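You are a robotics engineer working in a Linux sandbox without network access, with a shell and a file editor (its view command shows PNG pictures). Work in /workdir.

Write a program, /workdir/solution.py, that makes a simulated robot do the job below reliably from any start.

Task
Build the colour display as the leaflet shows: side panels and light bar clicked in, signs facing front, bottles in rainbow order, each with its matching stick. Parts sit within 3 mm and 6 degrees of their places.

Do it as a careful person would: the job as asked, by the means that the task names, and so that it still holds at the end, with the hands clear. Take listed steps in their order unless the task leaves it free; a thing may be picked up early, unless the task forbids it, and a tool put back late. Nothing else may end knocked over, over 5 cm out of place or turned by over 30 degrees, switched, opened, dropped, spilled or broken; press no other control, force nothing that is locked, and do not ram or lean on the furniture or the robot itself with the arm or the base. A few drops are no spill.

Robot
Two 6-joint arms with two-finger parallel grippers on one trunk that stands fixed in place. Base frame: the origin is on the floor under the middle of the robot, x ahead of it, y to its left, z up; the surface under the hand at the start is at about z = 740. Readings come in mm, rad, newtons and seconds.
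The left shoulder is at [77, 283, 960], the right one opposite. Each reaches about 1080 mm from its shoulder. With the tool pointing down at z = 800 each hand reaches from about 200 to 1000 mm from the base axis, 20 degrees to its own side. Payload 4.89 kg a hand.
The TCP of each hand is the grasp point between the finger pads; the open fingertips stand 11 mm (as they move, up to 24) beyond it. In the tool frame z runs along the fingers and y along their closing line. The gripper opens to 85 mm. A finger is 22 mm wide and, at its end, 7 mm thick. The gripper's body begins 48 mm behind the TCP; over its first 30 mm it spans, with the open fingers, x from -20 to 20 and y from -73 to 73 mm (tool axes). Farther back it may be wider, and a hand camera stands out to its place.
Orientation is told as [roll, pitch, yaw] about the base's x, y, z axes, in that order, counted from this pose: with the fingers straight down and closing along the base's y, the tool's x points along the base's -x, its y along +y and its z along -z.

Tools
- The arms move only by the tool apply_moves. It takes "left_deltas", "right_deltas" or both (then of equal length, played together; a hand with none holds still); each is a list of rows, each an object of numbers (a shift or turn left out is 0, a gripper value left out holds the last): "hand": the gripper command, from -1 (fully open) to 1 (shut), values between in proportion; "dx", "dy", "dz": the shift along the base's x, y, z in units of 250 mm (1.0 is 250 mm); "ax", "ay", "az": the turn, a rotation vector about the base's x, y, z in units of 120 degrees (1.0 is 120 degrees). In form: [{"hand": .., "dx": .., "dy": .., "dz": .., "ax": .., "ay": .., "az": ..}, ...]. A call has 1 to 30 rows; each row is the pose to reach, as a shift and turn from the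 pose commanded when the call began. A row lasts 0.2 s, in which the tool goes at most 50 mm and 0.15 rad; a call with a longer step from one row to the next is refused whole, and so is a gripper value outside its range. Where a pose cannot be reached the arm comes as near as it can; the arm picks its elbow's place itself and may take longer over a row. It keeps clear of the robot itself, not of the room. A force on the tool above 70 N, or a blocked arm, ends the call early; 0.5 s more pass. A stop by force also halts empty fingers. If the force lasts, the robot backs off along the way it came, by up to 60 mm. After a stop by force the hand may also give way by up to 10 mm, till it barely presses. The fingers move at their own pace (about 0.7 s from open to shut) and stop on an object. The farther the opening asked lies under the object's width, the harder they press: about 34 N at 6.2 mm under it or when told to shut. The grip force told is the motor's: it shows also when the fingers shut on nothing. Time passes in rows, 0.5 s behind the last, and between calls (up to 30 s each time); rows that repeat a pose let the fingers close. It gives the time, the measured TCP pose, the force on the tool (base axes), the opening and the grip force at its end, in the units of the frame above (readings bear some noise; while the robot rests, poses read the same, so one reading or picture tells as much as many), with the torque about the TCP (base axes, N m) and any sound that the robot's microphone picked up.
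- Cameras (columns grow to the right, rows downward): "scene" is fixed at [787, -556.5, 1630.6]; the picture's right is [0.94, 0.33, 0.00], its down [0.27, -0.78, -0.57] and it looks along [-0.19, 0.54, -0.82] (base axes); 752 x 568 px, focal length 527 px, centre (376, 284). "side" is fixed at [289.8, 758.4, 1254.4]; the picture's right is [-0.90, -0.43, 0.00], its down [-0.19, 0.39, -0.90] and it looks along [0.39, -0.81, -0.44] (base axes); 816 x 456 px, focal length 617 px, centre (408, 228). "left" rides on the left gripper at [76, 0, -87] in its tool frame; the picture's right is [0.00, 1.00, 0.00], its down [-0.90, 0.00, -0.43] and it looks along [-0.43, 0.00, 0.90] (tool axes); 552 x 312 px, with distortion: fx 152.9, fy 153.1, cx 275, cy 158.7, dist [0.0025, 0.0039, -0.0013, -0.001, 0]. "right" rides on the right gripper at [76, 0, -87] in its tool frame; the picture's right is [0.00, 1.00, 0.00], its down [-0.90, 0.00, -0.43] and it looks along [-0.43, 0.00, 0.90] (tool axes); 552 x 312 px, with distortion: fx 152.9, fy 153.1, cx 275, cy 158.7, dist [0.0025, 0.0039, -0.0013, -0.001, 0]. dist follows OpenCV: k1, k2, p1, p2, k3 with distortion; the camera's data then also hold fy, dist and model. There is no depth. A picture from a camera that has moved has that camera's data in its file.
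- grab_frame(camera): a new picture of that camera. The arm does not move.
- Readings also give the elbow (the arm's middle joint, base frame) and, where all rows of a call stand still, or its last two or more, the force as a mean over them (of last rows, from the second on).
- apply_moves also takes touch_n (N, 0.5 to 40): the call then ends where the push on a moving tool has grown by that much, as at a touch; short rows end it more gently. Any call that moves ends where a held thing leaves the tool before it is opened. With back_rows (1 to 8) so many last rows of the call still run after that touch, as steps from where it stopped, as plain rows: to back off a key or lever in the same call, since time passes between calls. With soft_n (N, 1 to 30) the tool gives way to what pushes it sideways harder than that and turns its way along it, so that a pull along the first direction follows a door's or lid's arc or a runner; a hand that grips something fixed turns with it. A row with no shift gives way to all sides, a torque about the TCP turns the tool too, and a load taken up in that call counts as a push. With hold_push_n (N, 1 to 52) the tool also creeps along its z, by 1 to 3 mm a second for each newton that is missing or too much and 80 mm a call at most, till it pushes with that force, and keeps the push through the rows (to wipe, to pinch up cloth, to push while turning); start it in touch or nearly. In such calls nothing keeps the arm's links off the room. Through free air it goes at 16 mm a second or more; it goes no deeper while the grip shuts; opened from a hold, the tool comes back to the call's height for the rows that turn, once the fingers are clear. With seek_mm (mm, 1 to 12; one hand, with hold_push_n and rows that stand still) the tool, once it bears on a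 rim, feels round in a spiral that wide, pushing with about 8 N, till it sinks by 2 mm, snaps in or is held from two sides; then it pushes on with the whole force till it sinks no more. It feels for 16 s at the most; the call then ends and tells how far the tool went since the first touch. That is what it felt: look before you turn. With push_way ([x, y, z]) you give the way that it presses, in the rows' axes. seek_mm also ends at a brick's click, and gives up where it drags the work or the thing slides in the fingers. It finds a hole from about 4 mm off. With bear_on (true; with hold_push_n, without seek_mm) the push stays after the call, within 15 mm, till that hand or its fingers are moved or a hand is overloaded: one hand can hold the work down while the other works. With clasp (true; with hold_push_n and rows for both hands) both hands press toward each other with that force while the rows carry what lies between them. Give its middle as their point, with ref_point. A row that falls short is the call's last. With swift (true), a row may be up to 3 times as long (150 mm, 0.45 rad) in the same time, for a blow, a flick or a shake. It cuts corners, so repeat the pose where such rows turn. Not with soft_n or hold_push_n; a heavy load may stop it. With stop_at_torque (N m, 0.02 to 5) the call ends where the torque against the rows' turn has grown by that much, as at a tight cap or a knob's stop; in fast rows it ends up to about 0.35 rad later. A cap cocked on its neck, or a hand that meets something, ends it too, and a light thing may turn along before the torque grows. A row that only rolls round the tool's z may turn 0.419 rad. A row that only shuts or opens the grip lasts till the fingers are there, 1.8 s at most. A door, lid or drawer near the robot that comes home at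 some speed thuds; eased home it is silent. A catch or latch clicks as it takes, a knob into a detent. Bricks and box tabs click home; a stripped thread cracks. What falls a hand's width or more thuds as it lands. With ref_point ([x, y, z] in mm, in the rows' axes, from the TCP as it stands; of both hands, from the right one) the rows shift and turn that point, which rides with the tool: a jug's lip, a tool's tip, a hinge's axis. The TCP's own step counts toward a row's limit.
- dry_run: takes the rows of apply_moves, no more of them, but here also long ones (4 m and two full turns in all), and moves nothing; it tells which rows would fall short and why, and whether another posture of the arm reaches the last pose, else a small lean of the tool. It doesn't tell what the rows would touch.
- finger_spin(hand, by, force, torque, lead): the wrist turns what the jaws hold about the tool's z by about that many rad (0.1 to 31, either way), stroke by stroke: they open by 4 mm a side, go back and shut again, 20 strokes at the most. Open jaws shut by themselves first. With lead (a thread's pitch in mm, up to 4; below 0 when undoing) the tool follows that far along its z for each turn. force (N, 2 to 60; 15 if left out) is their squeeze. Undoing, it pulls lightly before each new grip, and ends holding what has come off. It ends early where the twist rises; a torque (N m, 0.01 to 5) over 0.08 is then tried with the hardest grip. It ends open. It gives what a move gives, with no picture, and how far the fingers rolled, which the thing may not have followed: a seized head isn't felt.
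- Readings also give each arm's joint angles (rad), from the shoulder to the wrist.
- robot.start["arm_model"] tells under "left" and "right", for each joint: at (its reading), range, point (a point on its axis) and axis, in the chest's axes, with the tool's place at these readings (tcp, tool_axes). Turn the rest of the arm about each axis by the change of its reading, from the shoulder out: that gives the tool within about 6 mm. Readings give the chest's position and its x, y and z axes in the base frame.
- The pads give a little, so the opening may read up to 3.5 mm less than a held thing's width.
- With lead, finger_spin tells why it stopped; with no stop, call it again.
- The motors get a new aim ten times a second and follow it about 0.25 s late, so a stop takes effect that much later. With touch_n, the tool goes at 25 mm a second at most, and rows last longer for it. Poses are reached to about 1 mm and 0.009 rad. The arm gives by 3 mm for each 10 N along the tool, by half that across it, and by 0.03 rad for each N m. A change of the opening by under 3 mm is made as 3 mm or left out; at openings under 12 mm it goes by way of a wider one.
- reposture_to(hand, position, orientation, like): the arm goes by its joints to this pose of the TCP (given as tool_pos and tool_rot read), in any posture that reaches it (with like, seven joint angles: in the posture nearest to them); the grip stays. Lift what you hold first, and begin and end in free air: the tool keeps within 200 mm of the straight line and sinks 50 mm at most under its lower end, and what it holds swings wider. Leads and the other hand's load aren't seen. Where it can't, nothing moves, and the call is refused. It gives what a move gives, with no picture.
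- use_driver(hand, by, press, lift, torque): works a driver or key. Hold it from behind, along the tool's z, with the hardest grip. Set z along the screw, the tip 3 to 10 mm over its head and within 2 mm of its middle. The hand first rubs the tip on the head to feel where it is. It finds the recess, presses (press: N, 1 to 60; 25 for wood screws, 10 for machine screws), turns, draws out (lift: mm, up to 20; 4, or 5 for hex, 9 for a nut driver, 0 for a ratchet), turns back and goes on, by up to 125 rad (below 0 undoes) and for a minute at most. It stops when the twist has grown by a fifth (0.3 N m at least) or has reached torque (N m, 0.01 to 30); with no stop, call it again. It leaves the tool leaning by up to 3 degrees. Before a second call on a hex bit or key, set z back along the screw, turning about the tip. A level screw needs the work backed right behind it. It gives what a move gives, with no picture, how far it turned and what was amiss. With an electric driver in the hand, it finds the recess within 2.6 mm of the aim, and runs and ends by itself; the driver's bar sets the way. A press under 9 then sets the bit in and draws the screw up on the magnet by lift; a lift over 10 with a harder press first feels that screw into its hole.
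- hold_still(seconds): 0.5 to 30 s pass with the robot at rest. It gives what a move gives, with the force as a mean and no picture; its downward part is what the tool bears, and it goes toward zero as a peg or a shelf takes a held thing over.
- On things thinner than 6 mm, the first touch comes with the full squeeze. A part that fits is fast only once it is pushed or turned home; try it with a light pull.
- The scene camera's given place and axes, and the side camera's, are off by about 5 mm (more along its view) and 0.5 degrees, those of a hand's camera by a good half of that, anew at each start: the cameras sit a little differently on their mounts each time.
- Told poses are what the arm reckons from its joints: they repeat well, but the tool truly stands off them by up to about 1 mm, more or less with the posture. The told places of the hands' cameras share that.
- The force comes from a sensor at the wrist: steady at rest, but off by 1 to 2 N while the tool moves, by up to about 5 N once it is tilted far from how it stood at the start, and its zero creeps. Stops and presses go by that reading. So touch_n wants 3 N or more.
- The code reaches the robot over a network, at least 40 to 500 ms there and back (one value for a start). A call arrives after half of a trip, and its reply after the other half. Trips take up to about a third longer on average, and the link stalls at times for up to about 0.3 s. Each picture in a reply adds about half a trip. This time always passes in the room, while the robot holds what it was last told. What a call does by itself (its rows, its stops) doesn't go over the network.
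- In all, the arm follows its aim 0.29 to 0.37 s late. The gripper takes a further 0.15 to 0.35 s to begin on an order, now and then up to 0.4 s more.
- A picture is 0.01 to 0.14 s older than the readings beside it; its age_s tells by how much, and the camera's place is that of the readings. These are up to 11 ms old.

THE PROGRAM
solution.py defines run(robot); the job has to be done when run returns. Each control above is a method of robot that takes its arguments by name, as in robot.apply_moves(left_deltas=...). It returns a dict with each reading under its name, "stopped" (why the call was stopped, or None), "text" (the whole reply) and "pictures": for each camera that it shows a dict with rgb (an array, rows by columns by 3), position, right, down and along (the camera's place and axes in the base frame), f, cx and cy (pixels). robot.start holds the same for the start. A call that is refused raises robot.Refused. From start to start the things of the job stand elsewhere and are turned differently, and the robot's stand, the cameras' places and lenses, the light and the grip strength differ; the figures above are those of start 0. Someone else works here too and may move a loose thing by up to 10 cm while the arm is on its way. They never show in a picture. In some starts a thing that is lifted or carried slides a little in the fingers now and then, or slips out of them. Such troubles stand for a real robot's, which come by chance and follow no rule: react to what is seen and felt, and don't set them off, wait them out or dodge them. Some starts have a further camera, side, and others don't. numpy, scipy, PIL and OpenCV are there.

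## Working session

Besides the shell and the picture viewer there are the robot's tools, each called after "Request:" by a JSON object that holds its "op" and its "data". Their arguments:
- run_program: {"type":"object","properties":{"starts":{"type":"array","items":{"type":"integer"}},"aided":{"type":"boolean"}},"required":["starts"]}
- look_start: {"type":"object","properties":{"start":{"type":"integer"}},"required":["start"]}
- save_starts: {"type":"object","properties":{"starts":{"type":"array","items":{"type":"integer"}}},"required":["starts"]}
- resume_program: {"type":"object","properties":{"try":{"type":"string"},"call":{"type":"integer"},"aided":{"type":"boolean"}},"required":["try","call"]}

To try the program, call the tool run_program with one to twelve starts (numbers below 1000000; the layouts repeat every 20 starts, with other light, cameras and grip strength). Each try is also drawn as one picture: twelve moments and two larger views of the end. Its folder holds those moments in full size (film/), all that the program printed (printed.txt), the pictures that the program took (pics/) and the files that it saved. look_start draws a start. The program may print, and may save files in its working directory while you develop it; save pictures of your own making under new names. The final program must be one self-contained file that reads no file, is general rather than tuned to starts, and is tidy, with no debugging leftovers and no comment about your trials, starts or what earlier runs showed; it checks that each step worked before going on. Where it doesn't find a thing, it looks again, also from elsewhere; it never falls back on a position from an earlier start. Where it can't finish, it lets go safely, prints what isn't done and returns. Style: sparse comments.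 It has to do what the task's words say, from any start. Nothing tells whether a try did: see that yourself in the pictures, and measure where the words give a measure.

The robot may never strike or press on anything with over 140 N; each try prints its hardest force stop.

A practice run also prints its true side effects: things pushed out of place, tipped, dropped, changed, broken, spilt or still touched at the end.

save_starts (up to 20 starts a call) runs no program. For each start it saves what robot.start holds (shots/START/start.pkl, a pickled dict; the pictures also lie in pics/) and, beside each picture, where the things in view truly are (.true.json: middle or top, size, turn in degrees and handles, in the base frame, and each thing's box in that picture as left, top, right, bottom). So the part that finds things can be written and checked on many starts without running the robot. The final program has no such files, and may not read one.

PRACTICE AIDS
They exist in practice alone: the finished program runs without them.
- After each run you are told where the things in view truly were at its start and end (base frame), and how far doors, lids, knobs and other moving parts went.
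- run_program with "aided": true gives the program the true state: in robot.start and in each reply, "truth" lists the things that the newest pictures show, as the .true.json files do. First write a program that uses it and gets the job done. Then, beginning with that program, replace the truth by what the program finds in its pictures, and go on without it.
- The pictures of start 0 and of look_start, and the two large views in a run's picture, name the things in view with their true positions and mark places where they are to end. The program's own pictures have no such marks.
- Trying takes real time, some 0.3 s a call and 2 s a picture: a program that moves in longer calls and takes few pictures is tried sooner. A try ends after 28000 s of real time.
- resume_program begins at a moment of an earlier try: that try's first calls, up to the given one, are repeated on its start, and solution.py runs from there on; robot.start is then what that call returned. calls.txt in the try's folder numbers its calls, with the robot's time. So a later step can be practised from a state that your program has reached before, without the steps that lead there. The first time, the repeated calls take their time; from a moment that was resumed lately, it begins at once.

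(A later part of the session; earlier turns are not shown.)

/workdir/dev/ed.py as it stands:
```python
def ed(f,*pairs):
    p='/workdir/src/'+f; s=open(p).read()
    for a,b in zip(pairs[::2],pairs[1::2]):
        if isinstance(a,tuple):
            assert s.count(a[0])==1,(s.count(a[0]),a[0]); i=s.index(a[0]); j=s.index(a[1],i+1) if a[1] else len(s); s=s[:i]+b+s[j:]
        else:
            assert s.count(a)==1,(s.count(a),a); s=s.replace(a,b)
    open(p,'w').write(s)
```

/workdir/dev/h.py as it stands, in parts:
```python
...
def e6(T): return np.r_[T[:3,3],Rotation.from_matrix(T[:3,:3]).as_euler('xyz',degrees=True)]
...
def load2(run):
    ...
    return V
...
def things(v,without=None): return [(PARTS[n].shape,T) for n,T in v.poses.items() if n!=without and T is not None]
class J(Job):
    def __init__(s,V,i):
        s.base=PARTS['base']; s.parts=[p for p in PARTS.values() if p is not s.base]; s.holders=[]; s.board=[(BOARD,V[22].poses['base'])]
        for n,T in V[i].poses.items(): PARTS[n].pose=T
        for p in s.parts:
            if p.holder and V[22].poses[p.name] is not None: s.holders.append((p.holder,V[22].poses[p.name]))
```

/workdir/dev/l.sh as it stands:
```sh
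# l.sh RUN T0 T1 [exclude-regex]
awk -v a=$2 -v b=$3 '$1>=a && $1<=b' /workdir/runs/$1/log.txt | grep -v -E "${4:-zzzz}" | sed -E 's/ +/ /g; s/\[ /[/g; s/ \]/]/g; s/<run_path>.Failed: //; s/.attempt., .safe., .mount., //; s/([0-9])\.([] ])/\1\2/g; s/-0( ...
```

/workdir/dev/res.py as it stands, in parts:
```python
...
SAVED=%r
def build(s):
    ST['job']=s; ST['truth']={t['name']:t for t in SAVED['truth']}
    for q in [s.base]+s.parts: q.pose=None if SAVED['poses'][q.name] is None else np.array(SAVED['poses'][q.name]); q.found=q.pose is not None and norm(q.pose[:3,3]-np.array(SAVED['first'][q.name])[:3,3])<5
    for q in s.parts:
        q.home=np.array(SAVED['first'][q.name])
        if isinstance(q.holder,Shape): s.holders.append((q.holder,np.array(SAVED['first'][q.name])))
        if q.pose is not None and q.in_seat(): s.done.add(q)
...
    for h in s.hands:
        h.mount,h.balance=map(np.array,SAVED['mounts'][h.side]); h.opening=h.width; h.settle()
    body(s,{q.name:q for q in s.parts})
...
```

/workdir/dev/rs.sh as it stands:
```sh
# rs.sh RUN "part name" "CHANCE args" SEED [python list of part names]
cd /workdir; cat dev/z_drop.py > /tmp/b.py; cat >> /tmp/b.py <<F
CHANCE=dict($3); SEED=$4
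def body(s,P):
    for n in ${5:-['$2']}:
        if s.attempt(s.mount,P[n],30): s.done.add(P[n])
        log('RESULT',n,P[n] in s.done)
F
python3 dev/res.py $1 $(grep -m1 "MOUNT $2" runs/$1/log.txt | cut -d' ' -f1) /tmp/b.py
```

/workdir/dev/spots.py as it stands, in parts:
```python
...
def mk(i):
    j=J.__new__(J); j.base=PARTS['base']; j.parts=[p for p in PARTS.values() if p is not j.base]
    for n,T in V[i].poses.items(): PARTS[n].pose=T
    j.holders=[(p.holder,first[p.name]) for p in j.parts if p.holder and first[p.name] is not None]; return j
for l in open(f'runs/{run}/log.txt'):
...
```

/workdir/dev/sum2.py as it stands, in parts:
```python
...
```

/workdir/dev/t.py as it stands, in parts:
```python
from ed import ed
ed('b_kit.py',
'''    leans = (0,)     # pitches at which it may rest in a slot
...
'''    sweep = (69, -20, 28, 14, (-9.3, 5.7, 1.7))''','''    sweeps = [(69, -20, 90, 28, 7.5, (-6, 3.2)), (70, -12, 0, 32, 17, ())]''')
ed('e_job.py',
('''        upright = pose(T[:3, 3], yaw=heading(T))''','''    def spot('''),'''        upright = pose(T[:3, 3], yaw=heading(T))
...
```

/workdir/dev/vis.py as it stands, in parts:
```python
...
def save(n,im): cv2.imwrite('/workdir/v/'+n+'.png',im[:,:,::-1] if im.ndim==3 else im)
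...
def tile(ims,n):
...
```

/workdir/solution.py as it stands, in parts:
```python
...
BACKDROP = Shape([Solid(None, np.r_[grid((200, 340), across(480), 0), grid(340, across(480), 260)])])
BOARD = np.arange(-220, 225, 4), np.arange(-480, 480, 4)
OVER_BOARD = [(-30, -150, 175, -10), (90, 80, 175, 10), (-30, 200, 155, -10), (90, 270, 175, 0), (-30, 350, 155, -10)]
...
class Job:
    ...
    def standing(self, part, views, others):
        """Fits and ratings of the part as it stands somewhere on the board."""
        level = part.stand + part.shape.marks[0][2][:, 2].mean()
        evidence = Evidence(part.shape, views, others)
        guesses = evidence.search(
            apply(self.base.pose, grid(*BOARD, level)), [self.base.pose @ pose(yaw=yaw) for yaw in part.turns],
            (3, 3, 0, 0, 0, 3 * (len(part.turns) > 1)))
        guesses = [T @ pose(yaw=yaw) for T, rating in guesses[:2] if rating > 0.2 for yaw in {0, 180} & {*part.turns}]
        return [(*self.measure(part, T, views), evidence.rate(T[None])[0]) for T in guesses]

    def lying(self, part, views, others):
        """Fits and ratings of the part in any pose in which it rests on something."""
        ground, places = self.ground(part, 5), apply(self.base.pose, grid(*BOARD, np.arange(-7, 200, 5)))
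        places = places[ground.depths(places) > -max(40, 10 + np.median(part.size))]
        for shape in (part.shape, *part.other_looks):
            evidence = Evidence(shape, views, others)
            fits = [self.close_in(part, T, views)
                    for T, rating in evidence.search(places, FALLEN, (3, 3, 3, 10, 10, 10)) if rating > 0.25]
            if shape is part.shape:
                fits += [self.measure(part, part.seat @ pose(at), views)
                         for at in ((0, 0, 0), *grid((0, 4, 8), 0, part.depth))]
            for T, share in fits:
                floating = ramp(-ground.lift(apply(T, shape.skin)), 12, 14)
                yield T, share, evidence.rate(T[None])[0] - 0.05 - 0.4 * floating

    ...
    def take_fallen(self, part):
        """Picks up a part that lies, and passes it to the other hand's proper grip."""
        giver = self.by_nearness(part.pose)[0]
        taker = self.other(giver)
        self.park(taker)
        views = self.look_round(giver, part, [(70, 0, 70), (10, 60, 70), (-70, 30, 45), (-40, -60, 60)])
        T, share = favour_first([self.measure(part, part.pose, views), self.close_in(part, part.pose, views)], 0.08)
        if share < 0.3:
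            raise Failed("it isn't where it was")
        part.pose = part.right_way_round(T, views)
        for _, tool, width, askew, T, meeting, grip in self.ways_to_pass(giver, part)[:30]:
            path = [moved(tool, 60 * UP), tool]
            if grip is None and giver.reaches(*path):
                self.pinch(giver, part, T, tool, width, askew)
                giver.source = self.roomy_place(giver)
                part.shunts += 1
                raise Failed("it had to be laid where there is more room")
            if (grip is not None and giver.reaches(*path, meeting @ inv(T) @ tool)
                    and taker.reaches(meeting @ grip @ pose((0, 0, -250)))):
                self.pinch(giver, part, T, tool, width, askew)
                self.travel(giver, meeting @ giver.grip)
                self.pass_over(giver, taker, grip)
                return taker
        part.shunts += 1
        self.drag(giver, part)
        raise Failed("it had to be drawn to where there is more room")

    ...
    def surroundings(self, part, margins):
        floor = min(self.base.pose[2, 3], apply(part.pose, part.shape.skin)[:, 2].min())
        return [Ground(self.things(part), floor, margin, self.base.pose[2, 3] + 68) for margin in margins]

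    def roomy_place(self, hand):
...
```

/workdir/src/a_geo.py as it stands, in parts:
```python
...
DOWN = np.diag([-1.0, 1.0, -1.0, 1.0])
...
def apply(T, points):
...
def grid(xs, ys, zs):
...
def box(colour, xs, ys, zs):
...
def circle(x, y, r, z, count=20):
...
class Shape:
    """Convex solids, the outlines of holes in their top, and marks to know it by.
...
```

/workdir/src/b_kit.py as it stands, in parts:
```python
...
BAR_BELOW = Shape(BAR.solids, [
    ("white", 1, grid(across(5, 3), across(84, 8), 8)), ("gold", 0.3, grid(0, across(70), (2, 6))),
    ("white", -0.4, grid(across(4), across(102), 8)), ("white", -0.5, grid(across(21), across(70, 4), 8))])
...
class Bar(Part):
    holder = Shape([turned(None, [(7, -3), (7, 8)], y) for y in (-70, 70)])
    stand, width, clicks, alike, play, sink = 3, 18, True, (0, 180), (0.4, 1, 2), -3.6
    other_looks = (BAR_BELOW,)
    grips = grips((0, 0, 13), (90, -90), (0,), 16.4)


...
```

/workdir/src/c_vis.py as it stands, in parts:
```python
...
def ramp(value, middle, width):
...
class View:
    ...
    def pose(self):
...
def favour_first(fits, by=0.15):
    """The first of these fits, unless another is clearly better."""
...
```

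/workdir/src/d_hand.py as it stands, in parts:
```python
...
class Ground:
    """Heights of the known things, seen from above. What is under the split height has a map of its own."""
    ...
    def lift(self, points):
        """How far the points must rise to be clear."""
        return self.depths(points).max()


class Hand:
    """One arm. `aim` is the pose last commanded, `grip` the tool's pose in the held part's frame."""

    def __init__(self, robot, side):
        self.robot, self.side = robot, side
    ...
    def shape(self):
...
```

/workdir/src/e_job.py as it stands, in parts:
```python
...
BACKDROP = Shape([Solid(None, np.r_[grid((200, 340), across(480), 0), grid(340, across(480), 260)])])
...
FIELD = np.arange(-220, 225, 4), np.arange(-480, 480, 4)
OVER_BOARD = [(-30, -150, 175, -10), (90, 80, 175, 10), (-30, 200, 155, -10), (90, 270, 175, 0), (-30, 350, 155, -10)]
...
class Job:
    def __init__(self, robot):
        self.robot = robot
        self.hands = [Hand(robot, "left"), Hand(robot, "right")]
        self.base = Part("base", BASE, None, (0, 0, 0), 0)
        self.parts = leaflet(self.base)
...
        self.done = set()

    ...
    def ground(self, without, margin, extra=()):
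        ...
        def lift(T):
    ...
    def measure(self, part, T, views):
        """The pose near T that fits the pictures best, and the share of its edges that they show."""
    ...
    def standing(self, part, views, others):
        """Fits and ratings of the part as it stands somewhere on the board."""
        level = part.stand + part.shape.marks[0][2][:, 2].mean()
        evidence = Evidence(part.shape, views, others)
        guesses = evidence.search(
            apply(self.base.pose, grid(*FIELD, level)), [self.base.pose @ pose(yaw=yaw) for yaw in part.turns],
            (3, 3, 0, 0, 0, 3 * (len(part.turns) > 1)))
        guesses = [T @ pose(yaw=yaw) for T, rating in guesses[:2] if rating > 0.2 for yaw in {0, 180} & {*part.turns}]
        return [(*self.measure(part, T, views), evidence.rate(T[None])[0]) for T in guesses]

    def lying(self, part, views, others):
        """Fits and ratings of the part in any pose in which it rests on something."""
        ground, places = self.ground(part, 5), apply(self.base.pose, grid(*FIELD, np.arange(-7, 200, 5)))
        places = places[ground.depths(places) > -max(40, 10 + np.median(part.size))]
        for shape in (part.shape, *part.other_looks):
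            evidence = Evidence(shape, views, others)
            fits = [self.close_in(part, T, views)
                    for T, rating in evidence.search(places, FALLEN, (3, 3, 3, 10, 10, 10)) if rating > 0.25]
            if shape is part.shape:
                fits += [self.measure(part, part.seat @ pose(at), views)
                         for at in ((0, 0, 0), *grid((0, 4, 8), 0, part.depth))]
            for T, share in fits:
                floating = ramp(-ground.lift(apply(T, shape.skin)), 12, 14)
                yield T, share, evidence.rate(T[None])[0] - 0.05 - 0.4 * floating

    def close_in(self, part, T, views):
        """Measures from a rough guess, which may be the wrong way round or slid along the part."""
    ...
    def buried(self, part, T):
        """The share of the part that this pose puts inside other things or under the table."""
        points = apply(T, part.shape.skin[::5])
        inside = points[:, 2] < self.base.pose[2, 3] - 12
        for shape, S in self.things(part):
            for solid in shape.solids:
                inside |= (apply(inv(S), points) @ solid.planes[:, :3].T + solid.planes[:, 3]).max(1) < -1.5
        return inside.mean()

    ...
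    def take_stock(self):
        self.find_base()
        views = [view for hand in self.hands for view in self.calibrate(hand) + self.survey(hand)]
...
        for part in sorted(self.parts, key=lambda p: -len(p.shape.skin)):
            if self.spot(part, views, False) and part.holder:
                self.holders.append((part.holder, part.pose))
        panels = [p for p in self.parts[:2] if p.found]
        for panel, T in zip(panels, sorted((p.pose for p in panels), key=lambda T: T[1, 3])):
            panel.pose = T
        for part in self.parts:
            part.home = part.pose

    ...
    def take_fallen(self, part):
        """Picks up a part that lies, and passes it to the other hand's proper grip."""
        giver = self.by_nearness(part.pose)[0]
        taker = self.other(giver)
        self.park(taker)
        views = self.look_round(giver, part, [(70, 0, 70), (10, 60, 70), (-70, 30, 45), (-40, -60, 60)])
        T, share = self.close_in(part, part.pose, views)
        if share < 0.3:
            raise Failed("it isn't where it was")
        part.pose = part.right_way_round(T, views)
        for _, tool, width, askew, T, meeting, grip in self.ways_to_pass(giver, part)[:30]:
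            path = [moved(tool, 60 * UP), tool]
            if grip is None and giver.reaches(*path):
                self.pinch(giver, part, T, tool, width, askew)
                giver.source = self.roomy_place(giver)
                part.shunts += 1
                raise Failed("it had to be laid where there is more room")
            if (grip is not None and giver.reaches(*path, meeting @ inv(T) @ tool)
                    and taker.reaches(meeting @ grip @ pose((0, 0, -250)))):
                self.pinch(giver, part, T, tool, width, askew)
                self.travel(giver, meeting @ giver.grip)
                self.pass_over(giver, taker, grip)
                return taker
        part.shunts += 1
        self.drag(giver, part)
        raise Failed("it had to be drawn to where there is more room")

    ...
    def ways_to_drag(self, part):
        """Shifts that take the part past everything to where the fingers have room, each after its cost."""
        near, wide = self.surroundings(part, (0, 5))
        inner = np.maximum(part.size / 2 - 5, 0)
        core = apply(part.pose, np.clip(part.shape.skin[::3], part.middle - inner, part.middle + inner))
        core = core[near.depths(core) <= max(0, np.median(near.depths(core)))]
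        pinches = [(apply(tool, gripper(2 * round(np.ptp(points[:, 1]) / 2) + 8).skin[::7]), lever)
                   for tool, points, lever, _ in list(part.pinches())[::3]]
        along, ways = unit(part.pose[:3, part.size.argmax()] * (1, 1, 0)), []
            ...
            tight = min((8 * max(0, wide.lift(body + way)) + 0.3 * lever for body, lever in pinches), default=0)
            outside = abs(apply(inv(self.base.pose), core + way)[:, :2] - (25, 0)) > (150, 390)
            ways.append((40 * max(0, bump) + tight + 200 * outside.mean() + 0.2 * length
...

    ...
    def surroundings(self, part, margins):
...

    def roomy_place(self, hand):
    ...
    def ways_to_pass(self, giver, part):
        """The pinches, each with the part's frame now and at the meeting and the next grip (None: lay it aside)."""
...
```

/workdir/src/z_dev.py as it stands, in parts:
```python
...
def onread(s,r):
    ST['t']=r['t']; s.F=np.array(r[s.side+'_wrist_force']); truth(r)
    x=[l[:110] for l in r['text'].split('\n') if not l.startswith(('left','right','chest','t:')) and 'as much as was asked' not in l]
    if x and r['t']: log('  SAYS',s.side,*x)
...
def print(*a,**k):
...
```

View /workdir/v/a.png

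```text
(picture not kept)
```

```bash
cd /workdir; grep -n "BOARD" src/*.py; cat > /tmp/e.py <<'E'
import sys; sys.path.insert(0,'/workdir/dev')
from ed import ed
ed('e_job.py',
'BOARD = np.arange(-220, 225, 4)','BOARD = Shape([box(None, (-113, 172), (-387, 387), (-9, -1))])\nFIELD = np.arange(-220, 225, 4)',
'grid(*BOARD, level)','grid(*FIELD, level)','grid(*BOARD, np.arange','grid(*FIELD, np.arange',
'''        self.holders = []
''','''        self.board, self.holders = [], []
''',
'''        for part in sorted(self.parts, key=lambda p: -len(p.shape.skin)):
''','''        self.board = [(BOARD, self.base.pose)]
        for part in sorted(self.parts, key=lambda p: -len(p.shape.skin)):
''',
'''        floor = min(self.base.pose[2, 3], apply(part.pose, part.shape.skin)[:, 2].min())
        return [Ground(self.things(part), floor, margin, self.base.pose[2, 3] + 68) for margin in margins]
''','''        level = self.base.pose[2, 3]
        return [Ground(self.things(part) + self.board, level - 10, margin, level + 68) for margin in margins]
''',
'favour_first([self.measure(part, part.pose, views), self.close_in(part, part.pose, views)], 0.08)','self.close_in(part, part.pose, views)')
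ed('../dev/res.py',"    for h in s.hands:\n","    s.board=[(BOARD,np.array(SAVED['first']['base']))]\n    for h in s.hands:\n")
ed('../dev/h.py',"s.holders=[]\n","s.holders=[]; s.board=[(BOARD,V[22].poses['base'])]\n")
E
python3 /tmp/e.py; cd dev; cat > t1.py <<'E'
from h import *
V0=load2('023_start35'); j=J(V0,60); p=PARTS['orange stick']
class G: outward=1
V=load2('030_start35'); p.pose=[v for v in V.values() if v.t>1080][0].poses['orange stick']
W=j.ways_to_pass(G,p); print(len(W),[(round(w[0]),e6(w[1]@DOWN).round(),w[2],w[6] is None) for w in W[:3]])
print([(round(c),w.round()) for c,w in j.ways_to_drag(p)[:6]])
for x in (7,22):
  p.pose=j.base.pose@pose((x,-116,17.5),yaw=90,pitch=90)
  W=j.ways_to_pass(G,p); print(len(W),[(round(w[0]),e6(w[1]@DOWN).round(),w[2],w[6] is None) for w in W[:3]])
  print([(round(c),w.round()) for c,w in j.ways_to_drag(p)[:6]])
E
python3 t1.py
```

```text
src/e_job.py:7:BOARD = np.arange(-220, 225, 4), np.arange(-480, 480, 4)
src/e_job.py:8:OVER_BOARD = [(-30, -150, 175, -10), (90, 80, 175, 10), (-30, 200, 155, -10), (90, 270, 175, 0), (-30, 350, 155, -10)]
src/e_job.py:9:BEFORE_BOARD = [(-110, 330, 130, 10), (-130, 190, 110, 0), (-110, 60, 130, 10)]
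src/e_job.py:94:    def survey(self, hand, spots=OVER_BOARD):
src/e_job.py:148:            apply(self.base.pose, grid(*BOARD, level)), [self.base.pose @ pose(yaw=yaw) for yaw in part.turns],
src/e_job.py:155:        ground, places = self.ground(part, 5), apply(self.base.pose, grid(*BOARD, np.arange(-7, 200, 5)))
src/e_job.py:219:        views += [view for hand in self.hands for view in self.survey(hand, OVER_BOARD + BEFORE_BOARD)]
257 [(125, array([512.,  -2., 765.,   0.,  -0.,  74.]), np.float64(8.000000000000114), False), (174, array([514.,  -3., 766.,   0.,  -0.,  74.]), np.float64(8.000000000000114), False), (190, array([514.,   4., 766.,   0.,  -0.,  74.]), np.float64(8.000000000000114), False)]
[(108, array([ -7., -24.,   0.])), (108, array([-6., 24.,  0.])), (108, array([-17.,  18.,   0.])), (108, array([-24.,   7.,   0.])), (108, array([-24.,  -6.,   0.])), (108, array([-18., -17.,   0.]))]
0 []
[(19, array([ -0., -70.,   0.])), (20, array([-100.,    0.,    0.])), (20, array([  -0., -100.,    0.])), (27, array([-50., -86.,   0.])), (28, array([-61.,  35.,   0.])), (28, array([-70.,   0.,   0.]))]
0 []
[(34, array([-70.,   0.,   0.])), (34, array([-86.,  50.,   0.])), (34, array([-100.,    0.,    0.])), (34, array([-87., -50.,   0.])), (119, array([-61., -35.,   0.])), (161, array([-39., -22.,   0.]))]
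```

```bash
cd /workdir; sed -i 's/- (25, 0)) > (150, 390)/- (5, 0)) > (170, 420)/' src/e_job.py; sed -i "s/and 'as much as was asked' not in l/and 'as much as was asked' not in l and 'stops so far' not in l/" src/z_dev.py; bash dev/rs.sh 023_start35 "red bottle" Bottle=1.5 1 "['red bottle','orange bottle','yellow bottle','green bottle','blue bottle']"
```

```text
1666 solution.py
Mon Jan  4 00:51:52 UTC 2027
shot 42 t 291.3 call ['150', '291.4', 's', 'grab_frame']
```

Request:
{"op": "resume_program", "data": {"try": "023_start35", "call": 150, "aided": true}}

```text
start 35: the program ran to its end; ended at 1062 s after 378 calls; force stops 0; side effects: none; picture: runs/031_start35/film.png
truly, at the start (base frame, mm): upper display shelf middle [779.0, 0.0, 756.0], turned -90.0 degrees; header sign middle [795.0, -278.0, 809.0], turned -90.0 degrees; red tester bottle middle [657.0, 210.0, 784.0], turned -115.0 degrees; orange tester bottle middle [592.0, 290.0, 784.0], turned -78.0 degrees; yellow tester bottle middle [657.0, 265.0, 784.0], turned -91.0 degrees; red tester stick middle [580.0, -333.0, 788.0], turned -90.0 degrees; orange tester stick middle [630.0, -264.0, 788.0], turned -90.0 degrees; yellow tester stick middle [580.0, -195.0, 788.0], turned -90.0 degrees; green tester bottle middle [592.0, 345.0, 784.0], turned -104.0 degrees; blue tester bottle middle [657.0, 320.0, 784.0], turned -67.0 degrees; purple tester bottle middle [592.0, 185.0, 784.0], turned -80.0 degrees; pink tester bottle middle [592.0, 235.0, 784.0], turned -93.0 degrees; green tester stick middle [580.0, -287.0, 788.0], turned -90.0 degrees; blue tester stick middle [630.0, -218.0, 788.0], turned -90.0 degrees; purple tester stick middle [630.0, -310.0,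 788.0], turned -90.0 degrees; pink tester stick middle [580.0, -241.0, 788.0], turned -90.0 degrees
truly, at the end (base frame, mm): upper display shelf middle [687.0, -1.0, 830.0], turned -90.0 degrees; header sign middle [706.0, -1.0, 885.0], turned -90.0 degrees; red tester bottle middle [678.0, 82.0, 863.0], turned -8.0 degrees; orange tester bottle middle [679.0, 12.0, 863.0], turned -68.0 degrees; yellow tester bottle middle [678.0, -59.0, 863.0], turned -92.0 degrees; red tester stick middle [581.0, -333.0, 788.0], turned -90.0 degrees; orange tester stick middle [631.0, -264.0, 788.0], turned -90.0 degrees; yellow tester stick middle [581.0, -195.0, 788.0], turned -90.0 degrees; green tester bottle middle [622.0, 116.0, 791.0], turned 61.0 degrees; blue tester bottle middle [621.0, 46.0, 791.0], turned -172.0 degrees; purple tester bottle middle [592.0, 185.0, 784.0], turned -80.0 degrees; pink tester bottle middle [592.0, 235.0, 784.0], turned -93.0 degrees; green tester stick middle [581.0, -287.0, 788.0], turned -90.0 degrees; blue tester stick middle [631.0, -218.0, 788.0], turned -90.0 degrees; purple tester stick middle [631.0, -310.0, 788.0], turned -90.0 degrees; pink tester stick middle [581.0, -241.0, 788.0], turned -90.0 degrees
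red bottle: dropped
orange bottle: dropped
yellow bottle: dropped
green bottle: dropped
blue bottle: dropped
Not done: red stick, orange stick, yellow stick, purple bottle, pink bottle, green stick, blue stick, purple stick, pink stick, front sign
```

```bash
cd /workdir; python3 dev/sum2.py 031 99 | cut -c1-150 | head -90; grep MOVED runs/031*/log.txt | head -30
```

```text
== 031_start35
317 DROP red bottle [24 120 75 0 0 -0]
328 SPOT red bottle True [20 134 100 -90 -0 -174] ERR [-0 0 -0] tilt 90/90
344 WAYS left [20 133 100 -90 0 -174] 1791 56 w26 a0 [668 127 864 0 0 -84] [532 27 823 -10 -44 -76] [541 -27 855 45 0 -0]
406 RECOVERED red bottle ERR [1.2 -0.1 0.] tilt 1/0.4
413 DROP red bottle [24 120 83 0 -0 0]
430 SPOT red bottle True [22 101 101 179 -84 -70] ERR [-0 -0 -0] tilt 95/95
446 WAYS left [23 102 98 -178 -88 -72] 1217 114 w26 a0 [668 104 863 -0 15 109] [536 34 825 0 48 90] [538 -34 852 0 48 -90]
507 RECOVERED red bottle ERR [1.8 -0.9 -0.2] tilt 0/2.0
516   letgo [0.6 -0.1 -1. -0.2 0.1 -0.1] dabs 1
520 RESULT red bottle True
541 DROP orange bottle [-89 224 37 0 0 0]
552 SPOT orange bottle True [-101 294 -0 0 -0 -0] ERR [0 -0 0] tilt 0/0
570 RECOVERED orange bottle ERR [-0.5 0.2 -0.7] tilt 0/0.1
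580   letgo [0.3 0.4 0.3 -0.1 -0.3 0.2] dabs 1
584 RESULT orange bottle True
600 DROP yellow bottle [-5 195 42 0 -0 -0]
611 SPOT yellow bottle True [9 265 -0 0 -0 -0] ERR [-0 -0 -0] tilt 0/0
628 RECOVERED yellow bottle ERR [0.2 -0. -1.] tilt 1/0.3
638   letgo [-0.1 0.1 0. 0. 0.1 -0.2] dabs 1
642 RESULT yellow bottle True
661 DROP green bottle [-51 185 24 -0 0 -0]
672 SPOT green bottle True [-156 197 5 90 0 -9] ERR [0 1 1] tilt 90/90
686 WAYS left [-155 195 4 90 0 -10] 839 49 w26 a0 [489 182 768 0 0 80] [533 25 825 10 44 104] [540 -25 853 45 0 -0]
748 RECOVERED green bottle ERR [0.3 0.2 -0.1] tilt 0/0.6
756   letgo [0.3 -0.3 0. 0.4 0.3 0.4] dabs 1
760 RESULT green bottle True
783 DROP blue bottle [-15 128 24 -0 0 0]
795 SPOT blue bottle False [-15 128 25 -0 0 0] ERR [181 32 56] tilt 90/0
855 SPOT blue bottle True [-167 114 3 -157 -89 -169] ERR [0 0 -0] tilt 90/90
888 WAYS left [-167 114 4 178 -89 -145] 902 40 w26 a0 [468 108 768 0 0 33] [533 25 825 10 45 104] [541 -25 853 45 0 -0]
949 RECOVERED blue bottle ERR [0.5 0.1 -0.] tilt 0/1.4
956 DROP blue bottle [-33 99 52 0 0 0]
973 SPOT blue bottle True [-68 78 28 -90 0 -160] ERR [0 -0 -1] tilt 91/90
988 WAYS left [-69 78 29 -90 0 -160] 857 46 w26 a0 [583 66 793 0 0 -70] [533 25 825 -10 -44 -76] [541 -25 853 45 0 -0]
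1049 RECOVERED blue bottle ERR [0.6 -0.2 -0.8] tilt 1/0.8
1058   letgo [0.3 -0.1 -0.6 -0. 0.1 0.1] dabs 1
1062 RESULT blue bottle True
317   MOVED red tester bottle [  14. -111.   46.] -175.0 90
413   MOVED red tester bottle [  27. -141.   37.] -176.0 95
541   MOVED orange tester bottle [-46.   6. -20.] -69.0 0
600   MOVED yellow tester bottle [  0.   0. -20.] -92.0 0
661   MOVED green tester bottle [-108. -184.  -51.] -11.0 90
783   MOVED blue tester bottle [-203. -230.  -51.] 122.0 90
785   MOVED blue tester bottle [-4.  6.  0.] 122.0 90
956   MOVED blue tester bottle [  -2. -183.  -96.] -161.0 90
963   MOVED blue tester bottle [-3.  3.  0.] -161.0 91
```

```bash
cd /workdir; bash dev/rs.sh 023_start35 "right side panel" Panel=2,Bar=4 1 "['right side panel','left side panel','light bar']"
```

```text
1666 solution.py
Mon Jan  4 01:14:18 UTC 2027
shot 22 t 122.2 call ['50', '122.3', 's', 'grab_frame']
```

Request:
{"op": "resume_program", "data": {"try": "023_start35", "call": 50, "aided": true}}

```text
start 35: the program ran to its end; ended at 1197 s after 474 calls; force stops 0; side effects: none; picture: runs/032_start35/film.png
truly, at the start (base frame, mm): upper display shelf middle [779.0, 0.0, 756.0], turned -90.0 degrees; header sign middle [795.0, -278.0, 809.0], turned -90.0 degrees; red tester bottle middle [657.0, 210.0, 784.0], turned -115.0 degrees; orange tester bottle middle [592.0, 290.0, 784.0], turned -78.0 degrees; yellow tester bottle middle [657.0, 265.0, 784.0], turned -91.0 degrees; red tester stick middle [580.0, -333.0, 788.0], turned -90.0 degrees; orange tester stick middle [630.0, -264.0, 788.0], turned -90.0 degrees; yellow tester stick middle [580.0, -195.0, 788.0], turned -90.0 degrees; green tester bottle middle [592.0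, 345.0, 784.0], turned -104.0 degrees; blue tester bottle middle [657.0, 320.0, 784.0], turned -67.0 degrees; purple tester bottle middle [592.0, 185.0, 784.0], turned -80.0 degrees; pink tester bottle middle [592.0, 235.0, 784.0], turned -93.0 degrees; green tester stick middle [580.0, -287.0, 788.0], turned -90.0 degrees; blue tester stick middle [630.0, -218.0, 788.0], turned -90.0 degrees; purple tester stick middle [630.0, -310.0, 788.0], turned -90.0 degrees; pink tester stick middle [580.0, -241.0, 788.0], turned -90.0 degrees
truly, at the end (base frame, mm): upper display shelf middle [779.0, 0.0, 756.0], turned -90.0 degrees; header sign middle [795.0, -278.0, 809.0], turned -90.0 degrees; red tester bottle middle [657.0, 210.0, 784.0], turned -115.0 degrees; orange tester bottle middle [592.0, 290.0, 784.0], turned -78.0 degrees; yellow tester bottle middle [657.0, 265.0, 784.0], turned -91.0 degrees; red tester stick middle [581.0, -333.0, 788.0], turned -90.0 degrees; orange tester stick middle [631.0, -264.0, 788.0], turned -90.0 degrees; yellow tester stick middle [581.0, -195.0, 788.0], turned -90.0 degrees; green tester bottle middle [592.0, 345.0, 784.0], turned -104.0 degrees; blue tester bottle middle [657.0, 320.0, 784.0], turned -67.0 degrees; purple tester bottle middle [592.0, 185.0, 784.0], turned -80.0 degrees; pink tester bottle middle [592.0, 235.0, 784.0], turned -93.0 degrees; green tester stick middle [581.0, -287.0, 788.0], turned -90.0 degrees; blue tester stick middle [631.0, -218.0, 788.0], turned -90.0 degrees; purple tester stick middle [631.0, -310.0, 788.0], turned -90.0 degrees; pink tester stick middle [581.0, -241.0, 788.0], turned -90.0 degrees
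right side panel: dropped
left side panel: dropped
left side panel: it had to be laid where there is more room
light bar: dropped
light bar: the fingers didn't get it
light bar: it had to be drawn to where there is more room
light bar: it isn't where it was
Not done: light bar, shelf, header sign, red bottle, orange bottle, yellow bottle, red stick, orange stick, yellow stick, green bottle, blue bottle, purple bottle, pink bottle, green stick, blue stick, purple stick, pink stick, front sign
```

```bash
cd /workdir; python3 dev/sum2.py 032 99 | cut -c1-150 | head -90; grep MOVED runs/032*/log.txt | head -30
```

```text
== 032_start35
140 DROP right side panel [60 -12 26 0 0 -0]
159 SPOT right side panel False [59 -12 25 0 0 -0]
226 SPOT right side panel True [64 -12 18 90 -0 -6]
266 WAYS right [64 -12 17 89 -0 -5] 505 58 w54 a0 [709 -40 784 -0 0 84] [535 -22 829 -10 44 -104] [541 22 850 -45 -0 -0]
334 RECOVERED right side panel
343 DROP right side panel [58 -20 34 0 0 -0]
362 SPOT right side panel False [58 -20 34 0 0 -0]
428 SPOT right side panel True [49 -80 18 89 -0 5]
467 WAYS right [49 -80 18 -89 0 -175] 503 53 w54 a0 [700 -107 784 0 0 -85] [535 -22 829 10 -44 76] [541 22 850 -45 -0 -0]
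528 RECOVERED right side panel
561   letgo [1.2 -0.4 0.4 0. -0.4 0.3] dabs 9
565 RESULT right side panel True
582 DROP left side panel [59 179 25 0 -0 0]
593 SPOT left side panel True [64 184 -7 -41 13 176]
609 WAYS left [63 191 5 -73 -1 167] 250 280 w54 a0 [703 154 778 1 0 77] ASIDE
627 WAYS aside [59 198 3 -72 -1 179]
627   !  it had to be laid where there is more room  ['take', 'take_fallen']
647 SPOT left side panel True [60 197 2 71 0 -0]
663 WAYS left [60 197 1 71 0 -0] 7 265 w54 a0 [705 172 770 -0 0 -90] [529 16 825 -16 -33 -62] [544 -16 852 36 -4 6]
717 RECOVERED left side panel
723 DROP left side panel [41 152 52 0 0 0]
740 SPOT left side panel True [13 159 26 -6 -89 12]
755 WAYS left [13 159 26 3 -89 2] 530 33 w6 a0 [634 157 805 0 0 5] [537 27 831 0 50 90] [537 -27 847 0 -50 90]
814 RECOVERED left side panel
830   letgo [-0.3 -0.2 0. -0.2 -0.2 0.2] dabs 4
833 RESULT left side panel True
854 DROP light bar [17 -83 25 -0 0 -0]
867 SPOT light bar False [16 -83 25 -0 0 -0]
941 SPOT light bar True [-70 -64 28 167 -88 13]
982 WAYS right [-47 -72 24 77 89 -102] 380 59 w14 a0 [585 -26 790 0 -0 90] [561 -11 840 45 0 -0] [514 11 839 -45 0 0]
998   !  the fingers didn't get it  ['pinch', 'close_on']
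1011 SPOT light bar False [-47 -72 24 77 89 -102]
1082 SPOT light bar True [-89 -1 -7 0 -73 -0]
1122 WAYS right [-93 1 -10 0 -48 0] 0
1142 WAYS drag [-60 -35 0] False [-166 -34 14 0 -0 0] [2 2 3]
1143   !  it had to be drawn to where there is more room  ['take', 'take_fallen']
1160 SPOT light bar True [115 -110 69 -120 60 94]
1193   !  it isn't where it was  ['take', 'take_fallen']
1197 RESULT light bar False
```

```bash
cd /workdir/dev; cat > pics.py <<'E'
from h import *
V=load2(sys.argv[1]); R=[list(map(float,a.split('-'))) for a in sys.argv[2:]]
ims=[]
for k,v in V.items():
    if any(a<v.t<b for a,b in R):
        im=v.rgb[::-1,::-1].copy(); cv2.putText(im,'%d t%d'%(k,v.t),(2,14),0,.5,(255,255,0)); ims.append(im)
save('a',tile(ims,3))
E
python3 pics.py 032_start35 855-868 960-983 999-1012 1100-1119; cd ..; bash dev/l.sh 032_start35 855 1200 "fit measure" | grep -E "search|SPOT|STOP|SAYS" | head -30
```

```text
867 search [([864.0, -157.0, 752.0, 0.0, -0.0, -71.0], 0.43), ([531.0, 231.0, 752.0, -0.0, -0.0, -28.0], 0.43), ([840.0, -209.0, 752.0, -0.0, -0.0, -5.0], 0.42)]
867 search [([617.0, -76.0, 781.0, -2.0, -81.0, 3.0], 0.75), ([791.0, -186.0, 860.0, -1.0, 27.0, 44.0], 0.72), ([816.0, -168.0, 868.0, -4.0, -78.0, 49.0], 0.66)]
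867 search [([802.0, -294.0, 888.0, -160.0, 86.0, -80.0], 0.47), ([799.0, 4.0, 803.0, 96.0, 2.0, 88.0], 0.47), ([851.0, -11.0, 772.0, 48.0, 85.0, -142.0], 0.47)]
867 SPOT light bar False [16.9 -83.3 25.7 -0.1 0.1 -0.1] 
941 search [([599.0, -58.0, 752.0, -0.0, -0.0, 0.0], 0.31), ([836.0, 150.0, 752.0, -0.0, -0.0, 2.0], 0.24), ([599.0, -102.0, 752.0, -0.0, -0.0, 0.0], 0.22)]
941 search [([576.0, -66.0, 779.0, 8.0, 86.0, 10.0], 0.73), ([608.0, -65.0, 799.0, 180.0, 33.0, 1.0], 0.54), ([574.0, -27.0, 781.0, 69.0, 88.0, 72.0], 0.44)]
941 search [([556.0, 1.0, 747.0, -0.0, -78.0, 0.0], 0.43), ([545.0, 1.0, 742.0, -0.0, -16.0, -179.0], 0.34), ([850.0, 89.0, 770.0, -178.0, -21.0, 9.0], 0.32)]
941 SPOT light bar True [-70.6 -64.3 28.3 167.2 -88.9 13.7] 
994 STOP right [-0.1 -0.8 0.7] [-0.02 0.13 21.8]
1011 search [([460.0, 206.0, 752.0, -0.0, -0.0, -27.0], 0.52), ([483.0, 275.0, 752.0, -0.0, -0.0, -12.0], 0.52), ([821.0, 134.0, 752.0, -0.0, -0.0, 2.0], 0.43)]
1011 search [([577.0, -69.0, 776.0, -5.0, -74.0, -173.0], 0.77), ([498.0, 222.0, 792.0, -172.0, 81.0, -17.0], 0.64), ([462.0, 195.0, 762.0, -0.0, 7.0, 153.0], 0.59)]
1011 search [([782.0, 83.0, 801.0, 12.0, 85.0, 15.0], 0.47), ([790.0, 87.0, 797.0, -1.0, 4.0, -178.0], 0.44), ([714.0, -134.0, 836.0, 15.0, 80.0, 41.0], 0.43)]
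1011 SPOT light bar False [-47.7 -72.1 24.4 77.8 89.8 -102.1] 
1082 search [([599.0, -59.0, 752.0, -0.0, -0.0, 0.0], 0.32), ([600.0, -98.0, 752.0, -0.0, -0.0, -1.0], 0.22), ([599.0, -21.0, 752.0, -0.0, -0.0, 4.0], 0.17)]
1082 search [([576.0, -66.0, 778.0, 4.0, 81.0, 6.0], 0.71), ([584.0, -65.0, 766.0, 1.0, 36.0, 3.0], 0.6), ([574.0, -25.0, 778.0, 9.0, 82.0, 13.0], 0.42)]
1082 search [([541.0, 1.0, 751.0, 178.0, 80.0, 179.0], 0.44), ([544.0, 1.0, 743.0, 0.0, 21.0, 0.0], 0.38), ([848.0, 148.0, 771.0, -5.0, 69.0, 180.0], 0.34)]
1082 SPOT light bar True [-89.9 -1 -7 0.2 -73.1 -0.2] 
1160 search [([600.0, -70.0, 752.0, -0.0, -0.0, 2.0], 0.47), ([467.0, 392.0, 752.0, -0.0, -0.0, -38.0], 0.44), ([815.0, 174.0, 752.0, -0.0, -0.0, -24.0], 0.38)]
1160 search [([576.0, -67.0, 778.0, -8.0, -82.0, -169.0], 0.75), ([607.0, -64.0, 799.0, 179.0, -32.0, -177.0], 0.75), ([778.0, -130.0, 808.0, -128.0, 63.0, 91.0], 0.58)]
1160 search [([542.0, 1.0, 745.0, -16.0, 87.0, -16.0], 0.44), ([422.0, 241.0, 790.0, 93.0, -4.0, 1.0], 0.41), ([422.0, 232.0, 786.0, 85.0, 1.0, 136.0], 0.4)]
1160 SPOT light bar True [115.3 -110.2 69.1 -120.2 60.7 94.7] 
```

View /workdir/v/a.png

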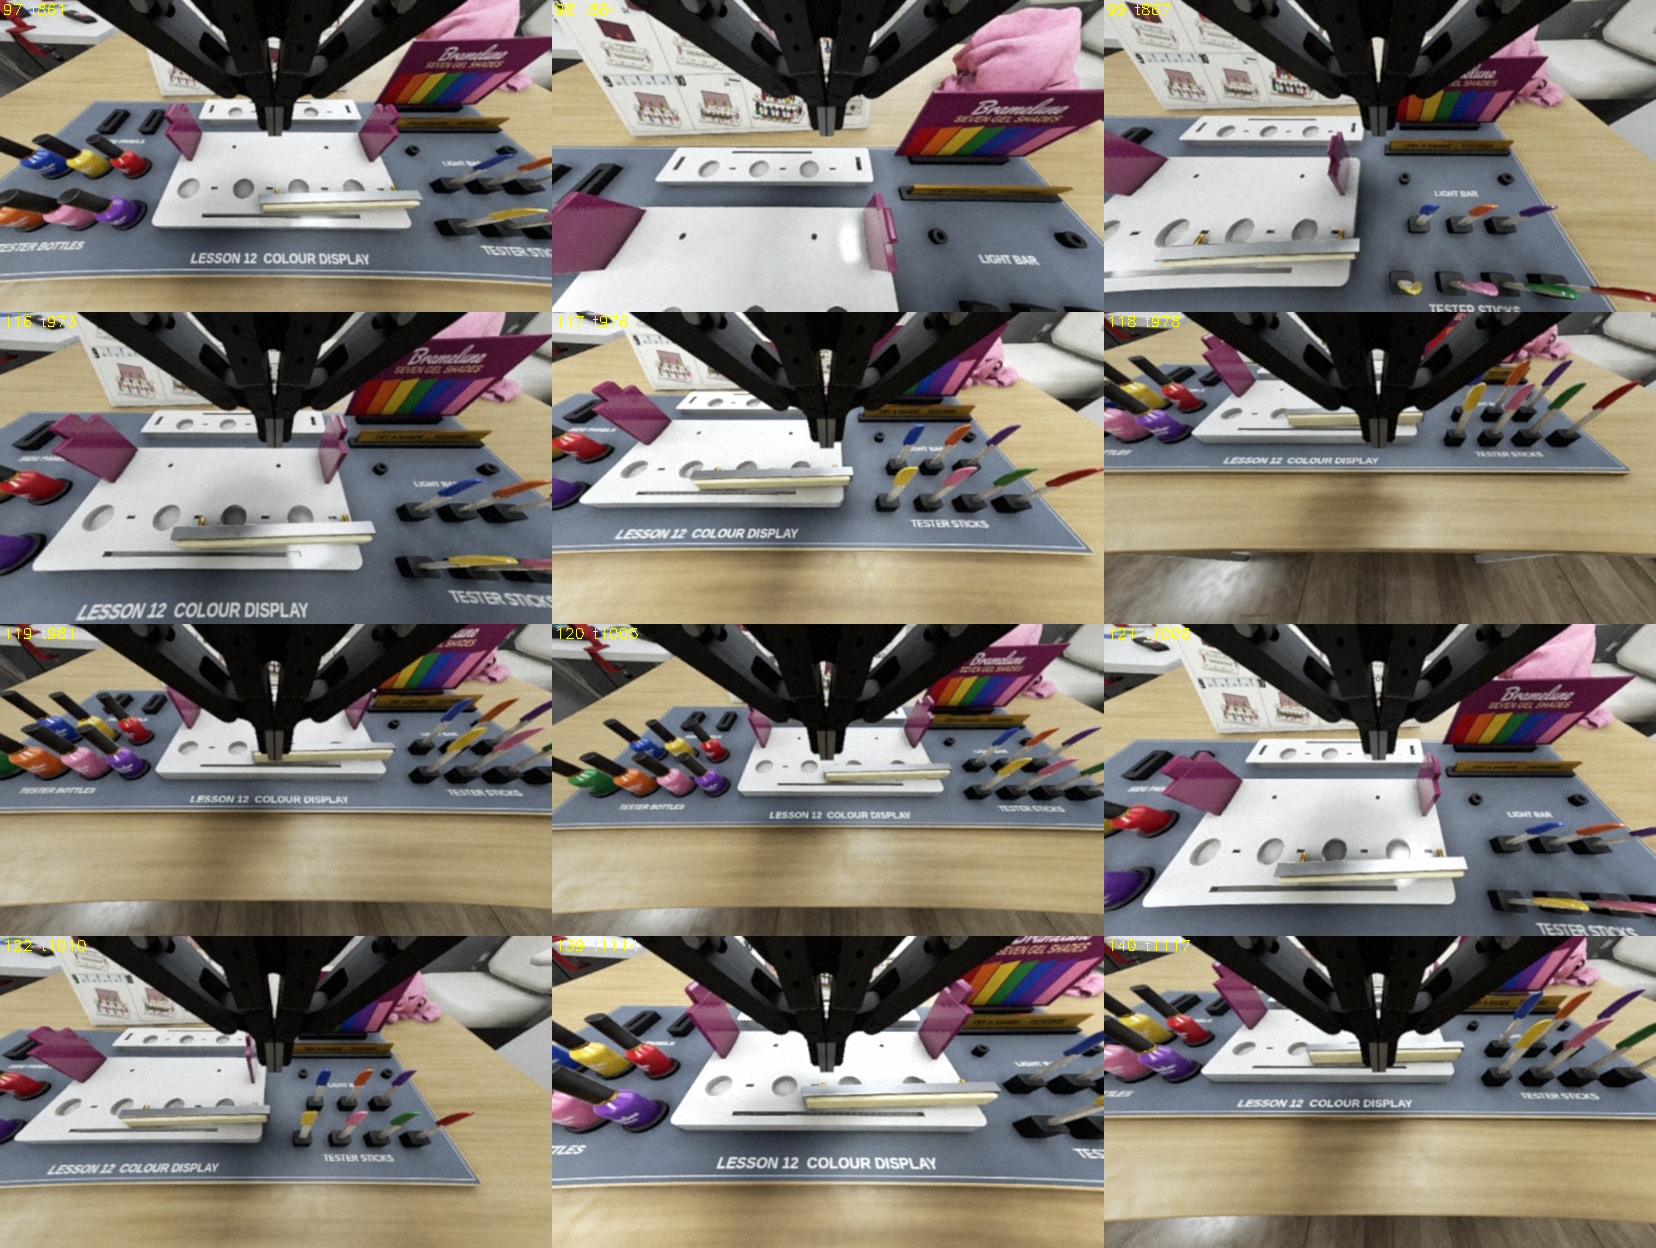

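```bash
cd /workdir; cat > /tmp/e.py <<'E'
import sys; sys.path.insert(0,'/workdir/dev')
from ed import ed
ed('e_job.py','for shape, S in self.things(part):','for shape, S in self.things(part) + self.board:')
ed('b_kit.py','    other_looks = (BAR_BELOW,)','    other_looks, bulk = (BAR_BELOW,), 9')
ed('../dev/spots.py',"; return j","; j.board=[(BOARD,first['base'])]; return j")
E
python3 /tmp/e.py; python3 dev/spots.py 032_start35 023_start35 159 362 593 647 740 867 941 1011 1160
```

```text
362 | right side panel | 30 | 3 | 5s | [-647.    0. -749.] | [ 44. -98.  29.] 23 0.25+0.74 | [  49. -105.   35.] 158 0.17+0.77 | [  38. -112.   42.] 2 0.11+0.78
593 | left side panel | 62 | 3 | 6s | [-647.    0. -749.] | [ 56. 154.  15.] 71 0.82+0.90 | [ 58. 160.  17.] 56 0.26+0.87 | [ 50. 147.  42.] 7 0.25+0.70
647 | left side panel | 69 | 3 | 5s | [-647.    0. -749.] | [ 61. 159.  15.] 71 0.71+0.90 | [ 54. 149.  27.] 162 0.19+0.73 | [ 49. 166.  22.] 168 0.19+0.72
740 | left side panel | 81 | 3 | 5s | [-647.    1. -749.] | [-27. 156.  27.] 89 0.60+0.62 | [-14. 157.  14.] 179 0.38+0.35 | [-13. 157.  27.] 90 0.25+0.46
867 | light bar | 97 | 3 | 14s | [-647.    1. -749.] | [-41. -64.  27.] 89 0.59+0.51 | [-42. -65.  41.] 90 0.62+0.23 | [209.  18.  18.] 76 0.54+0.18
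941 | light bar | 97 | 19 | 99s | [-647.    1. -749.] | [-40. -64.  29.] 93 0.48+0.60 | [-104.    5.    2.] 162 0.74+0.19 | [213.  59.   9.] 147 0.69+0.22
1011 | light bar | 120 | 3 | 13s | [-647.    1. -749.] | [-40. -64.  26.] 89 0.66+0.32 | [-164.  276.   14.] 0 0.15+0.53 | [-189.  207.   14.] 0 0.11+0.52
1160 | light bar | 143 | 3 | 13s | [-647.    1. -749.] | [ 106. -114.   64.] 92 0.77+0.45 | [-59. -58.  26.] 99 0.65+0.45 | [-44. -64.  38.] 94 0.53+0.37
```

```bash
cd /workdir; cat > /tmp/e.py <<'E'
import sys; sys.path.insert(0,'/workdir/dev')
from ed import ed
ed('e_job.py','''                floating = ramp(-ground.lift(apply(T, shape.skin)), 12, 14)
''','''                floating = ramp(ground.fall(apply(T, shape.skin)), 12, 14)
''')
ed('d_hand.py','''        return self.depths(points).max()
''','''        return self.depths(points).max()

    def fall(self, points):
        """How far the least supported half of the points is from resting on something."""
        depths, sides = self.depths(points), np.array(circle(0, 0, 1, 0, 8)) @ (points - points.mean(0)).T > -3
        return max(-depths[side].max() for side in sides)
''')
E
python3 /tmp/e.py; python3 dev/spots.py 032_start35 023_start35 593 647 740 867 1011 1160;  bash dev/rs.sh 023_start35 "light bar" Bar=5 2
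```

```text
593 | left side panel | 62 | 3 | 6s | [-647.    0. -749.] | [ 56. 154.  15.] 71 0.82+0.90 | [ 58. 160.  17.] 56 0.26+0.87 | [ 50. 147.  42.] 7 0.25+0.70
647 | left side panel | 69 | 3 | 5s | [-647.    0. -749.] | [ 61. 159.  15.] 71 0.71+0.90 | [ 54. 149.  27.] 162 0.19+0.73 | [ 49. 166.  22.] 168 0.19+0.72
740 | left side panel | 81 | 3 | 5s | [-647.    1. -749.] | [-27. 156.  27.] 89 0.60+0.62 | [-14. 157.  14.] 179 0.38+0.35 | [-13. 157.  27.] 90 0.25+0.46
867 | light bar | 97 | 3 | 13s | [-647.    1. -749.] | [-41. -64.  27.] 89 0.59+0.51 | [-42. -65.  41.] 90 0.62+0.22 | [209.  18.  18.] 76 0.54+0.10
1011 | light bar | 120 | 3 | 13s | [-647.    1. -749.] | [-40. -64.  26.] 89 0.66+0.32 | [-164.  276.   14.] 0 0.15+0.53 | [-189.  207.   14.] 0 0.11+0.52
1160 | light bar | 143 | 3 | 13s | [-647.    1. -749.] | [-59. -58.  26.] 99 0.65+0.45 | [-44. -64.  38.] 94 0.53+0.37 | [-48. -68.  14.] 0 0.30+0.48
1671 solution.py
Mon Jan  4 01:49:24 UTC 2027
shot 30 t 192.1 call ['93', '192.1', 's', 'grab_frame']
```

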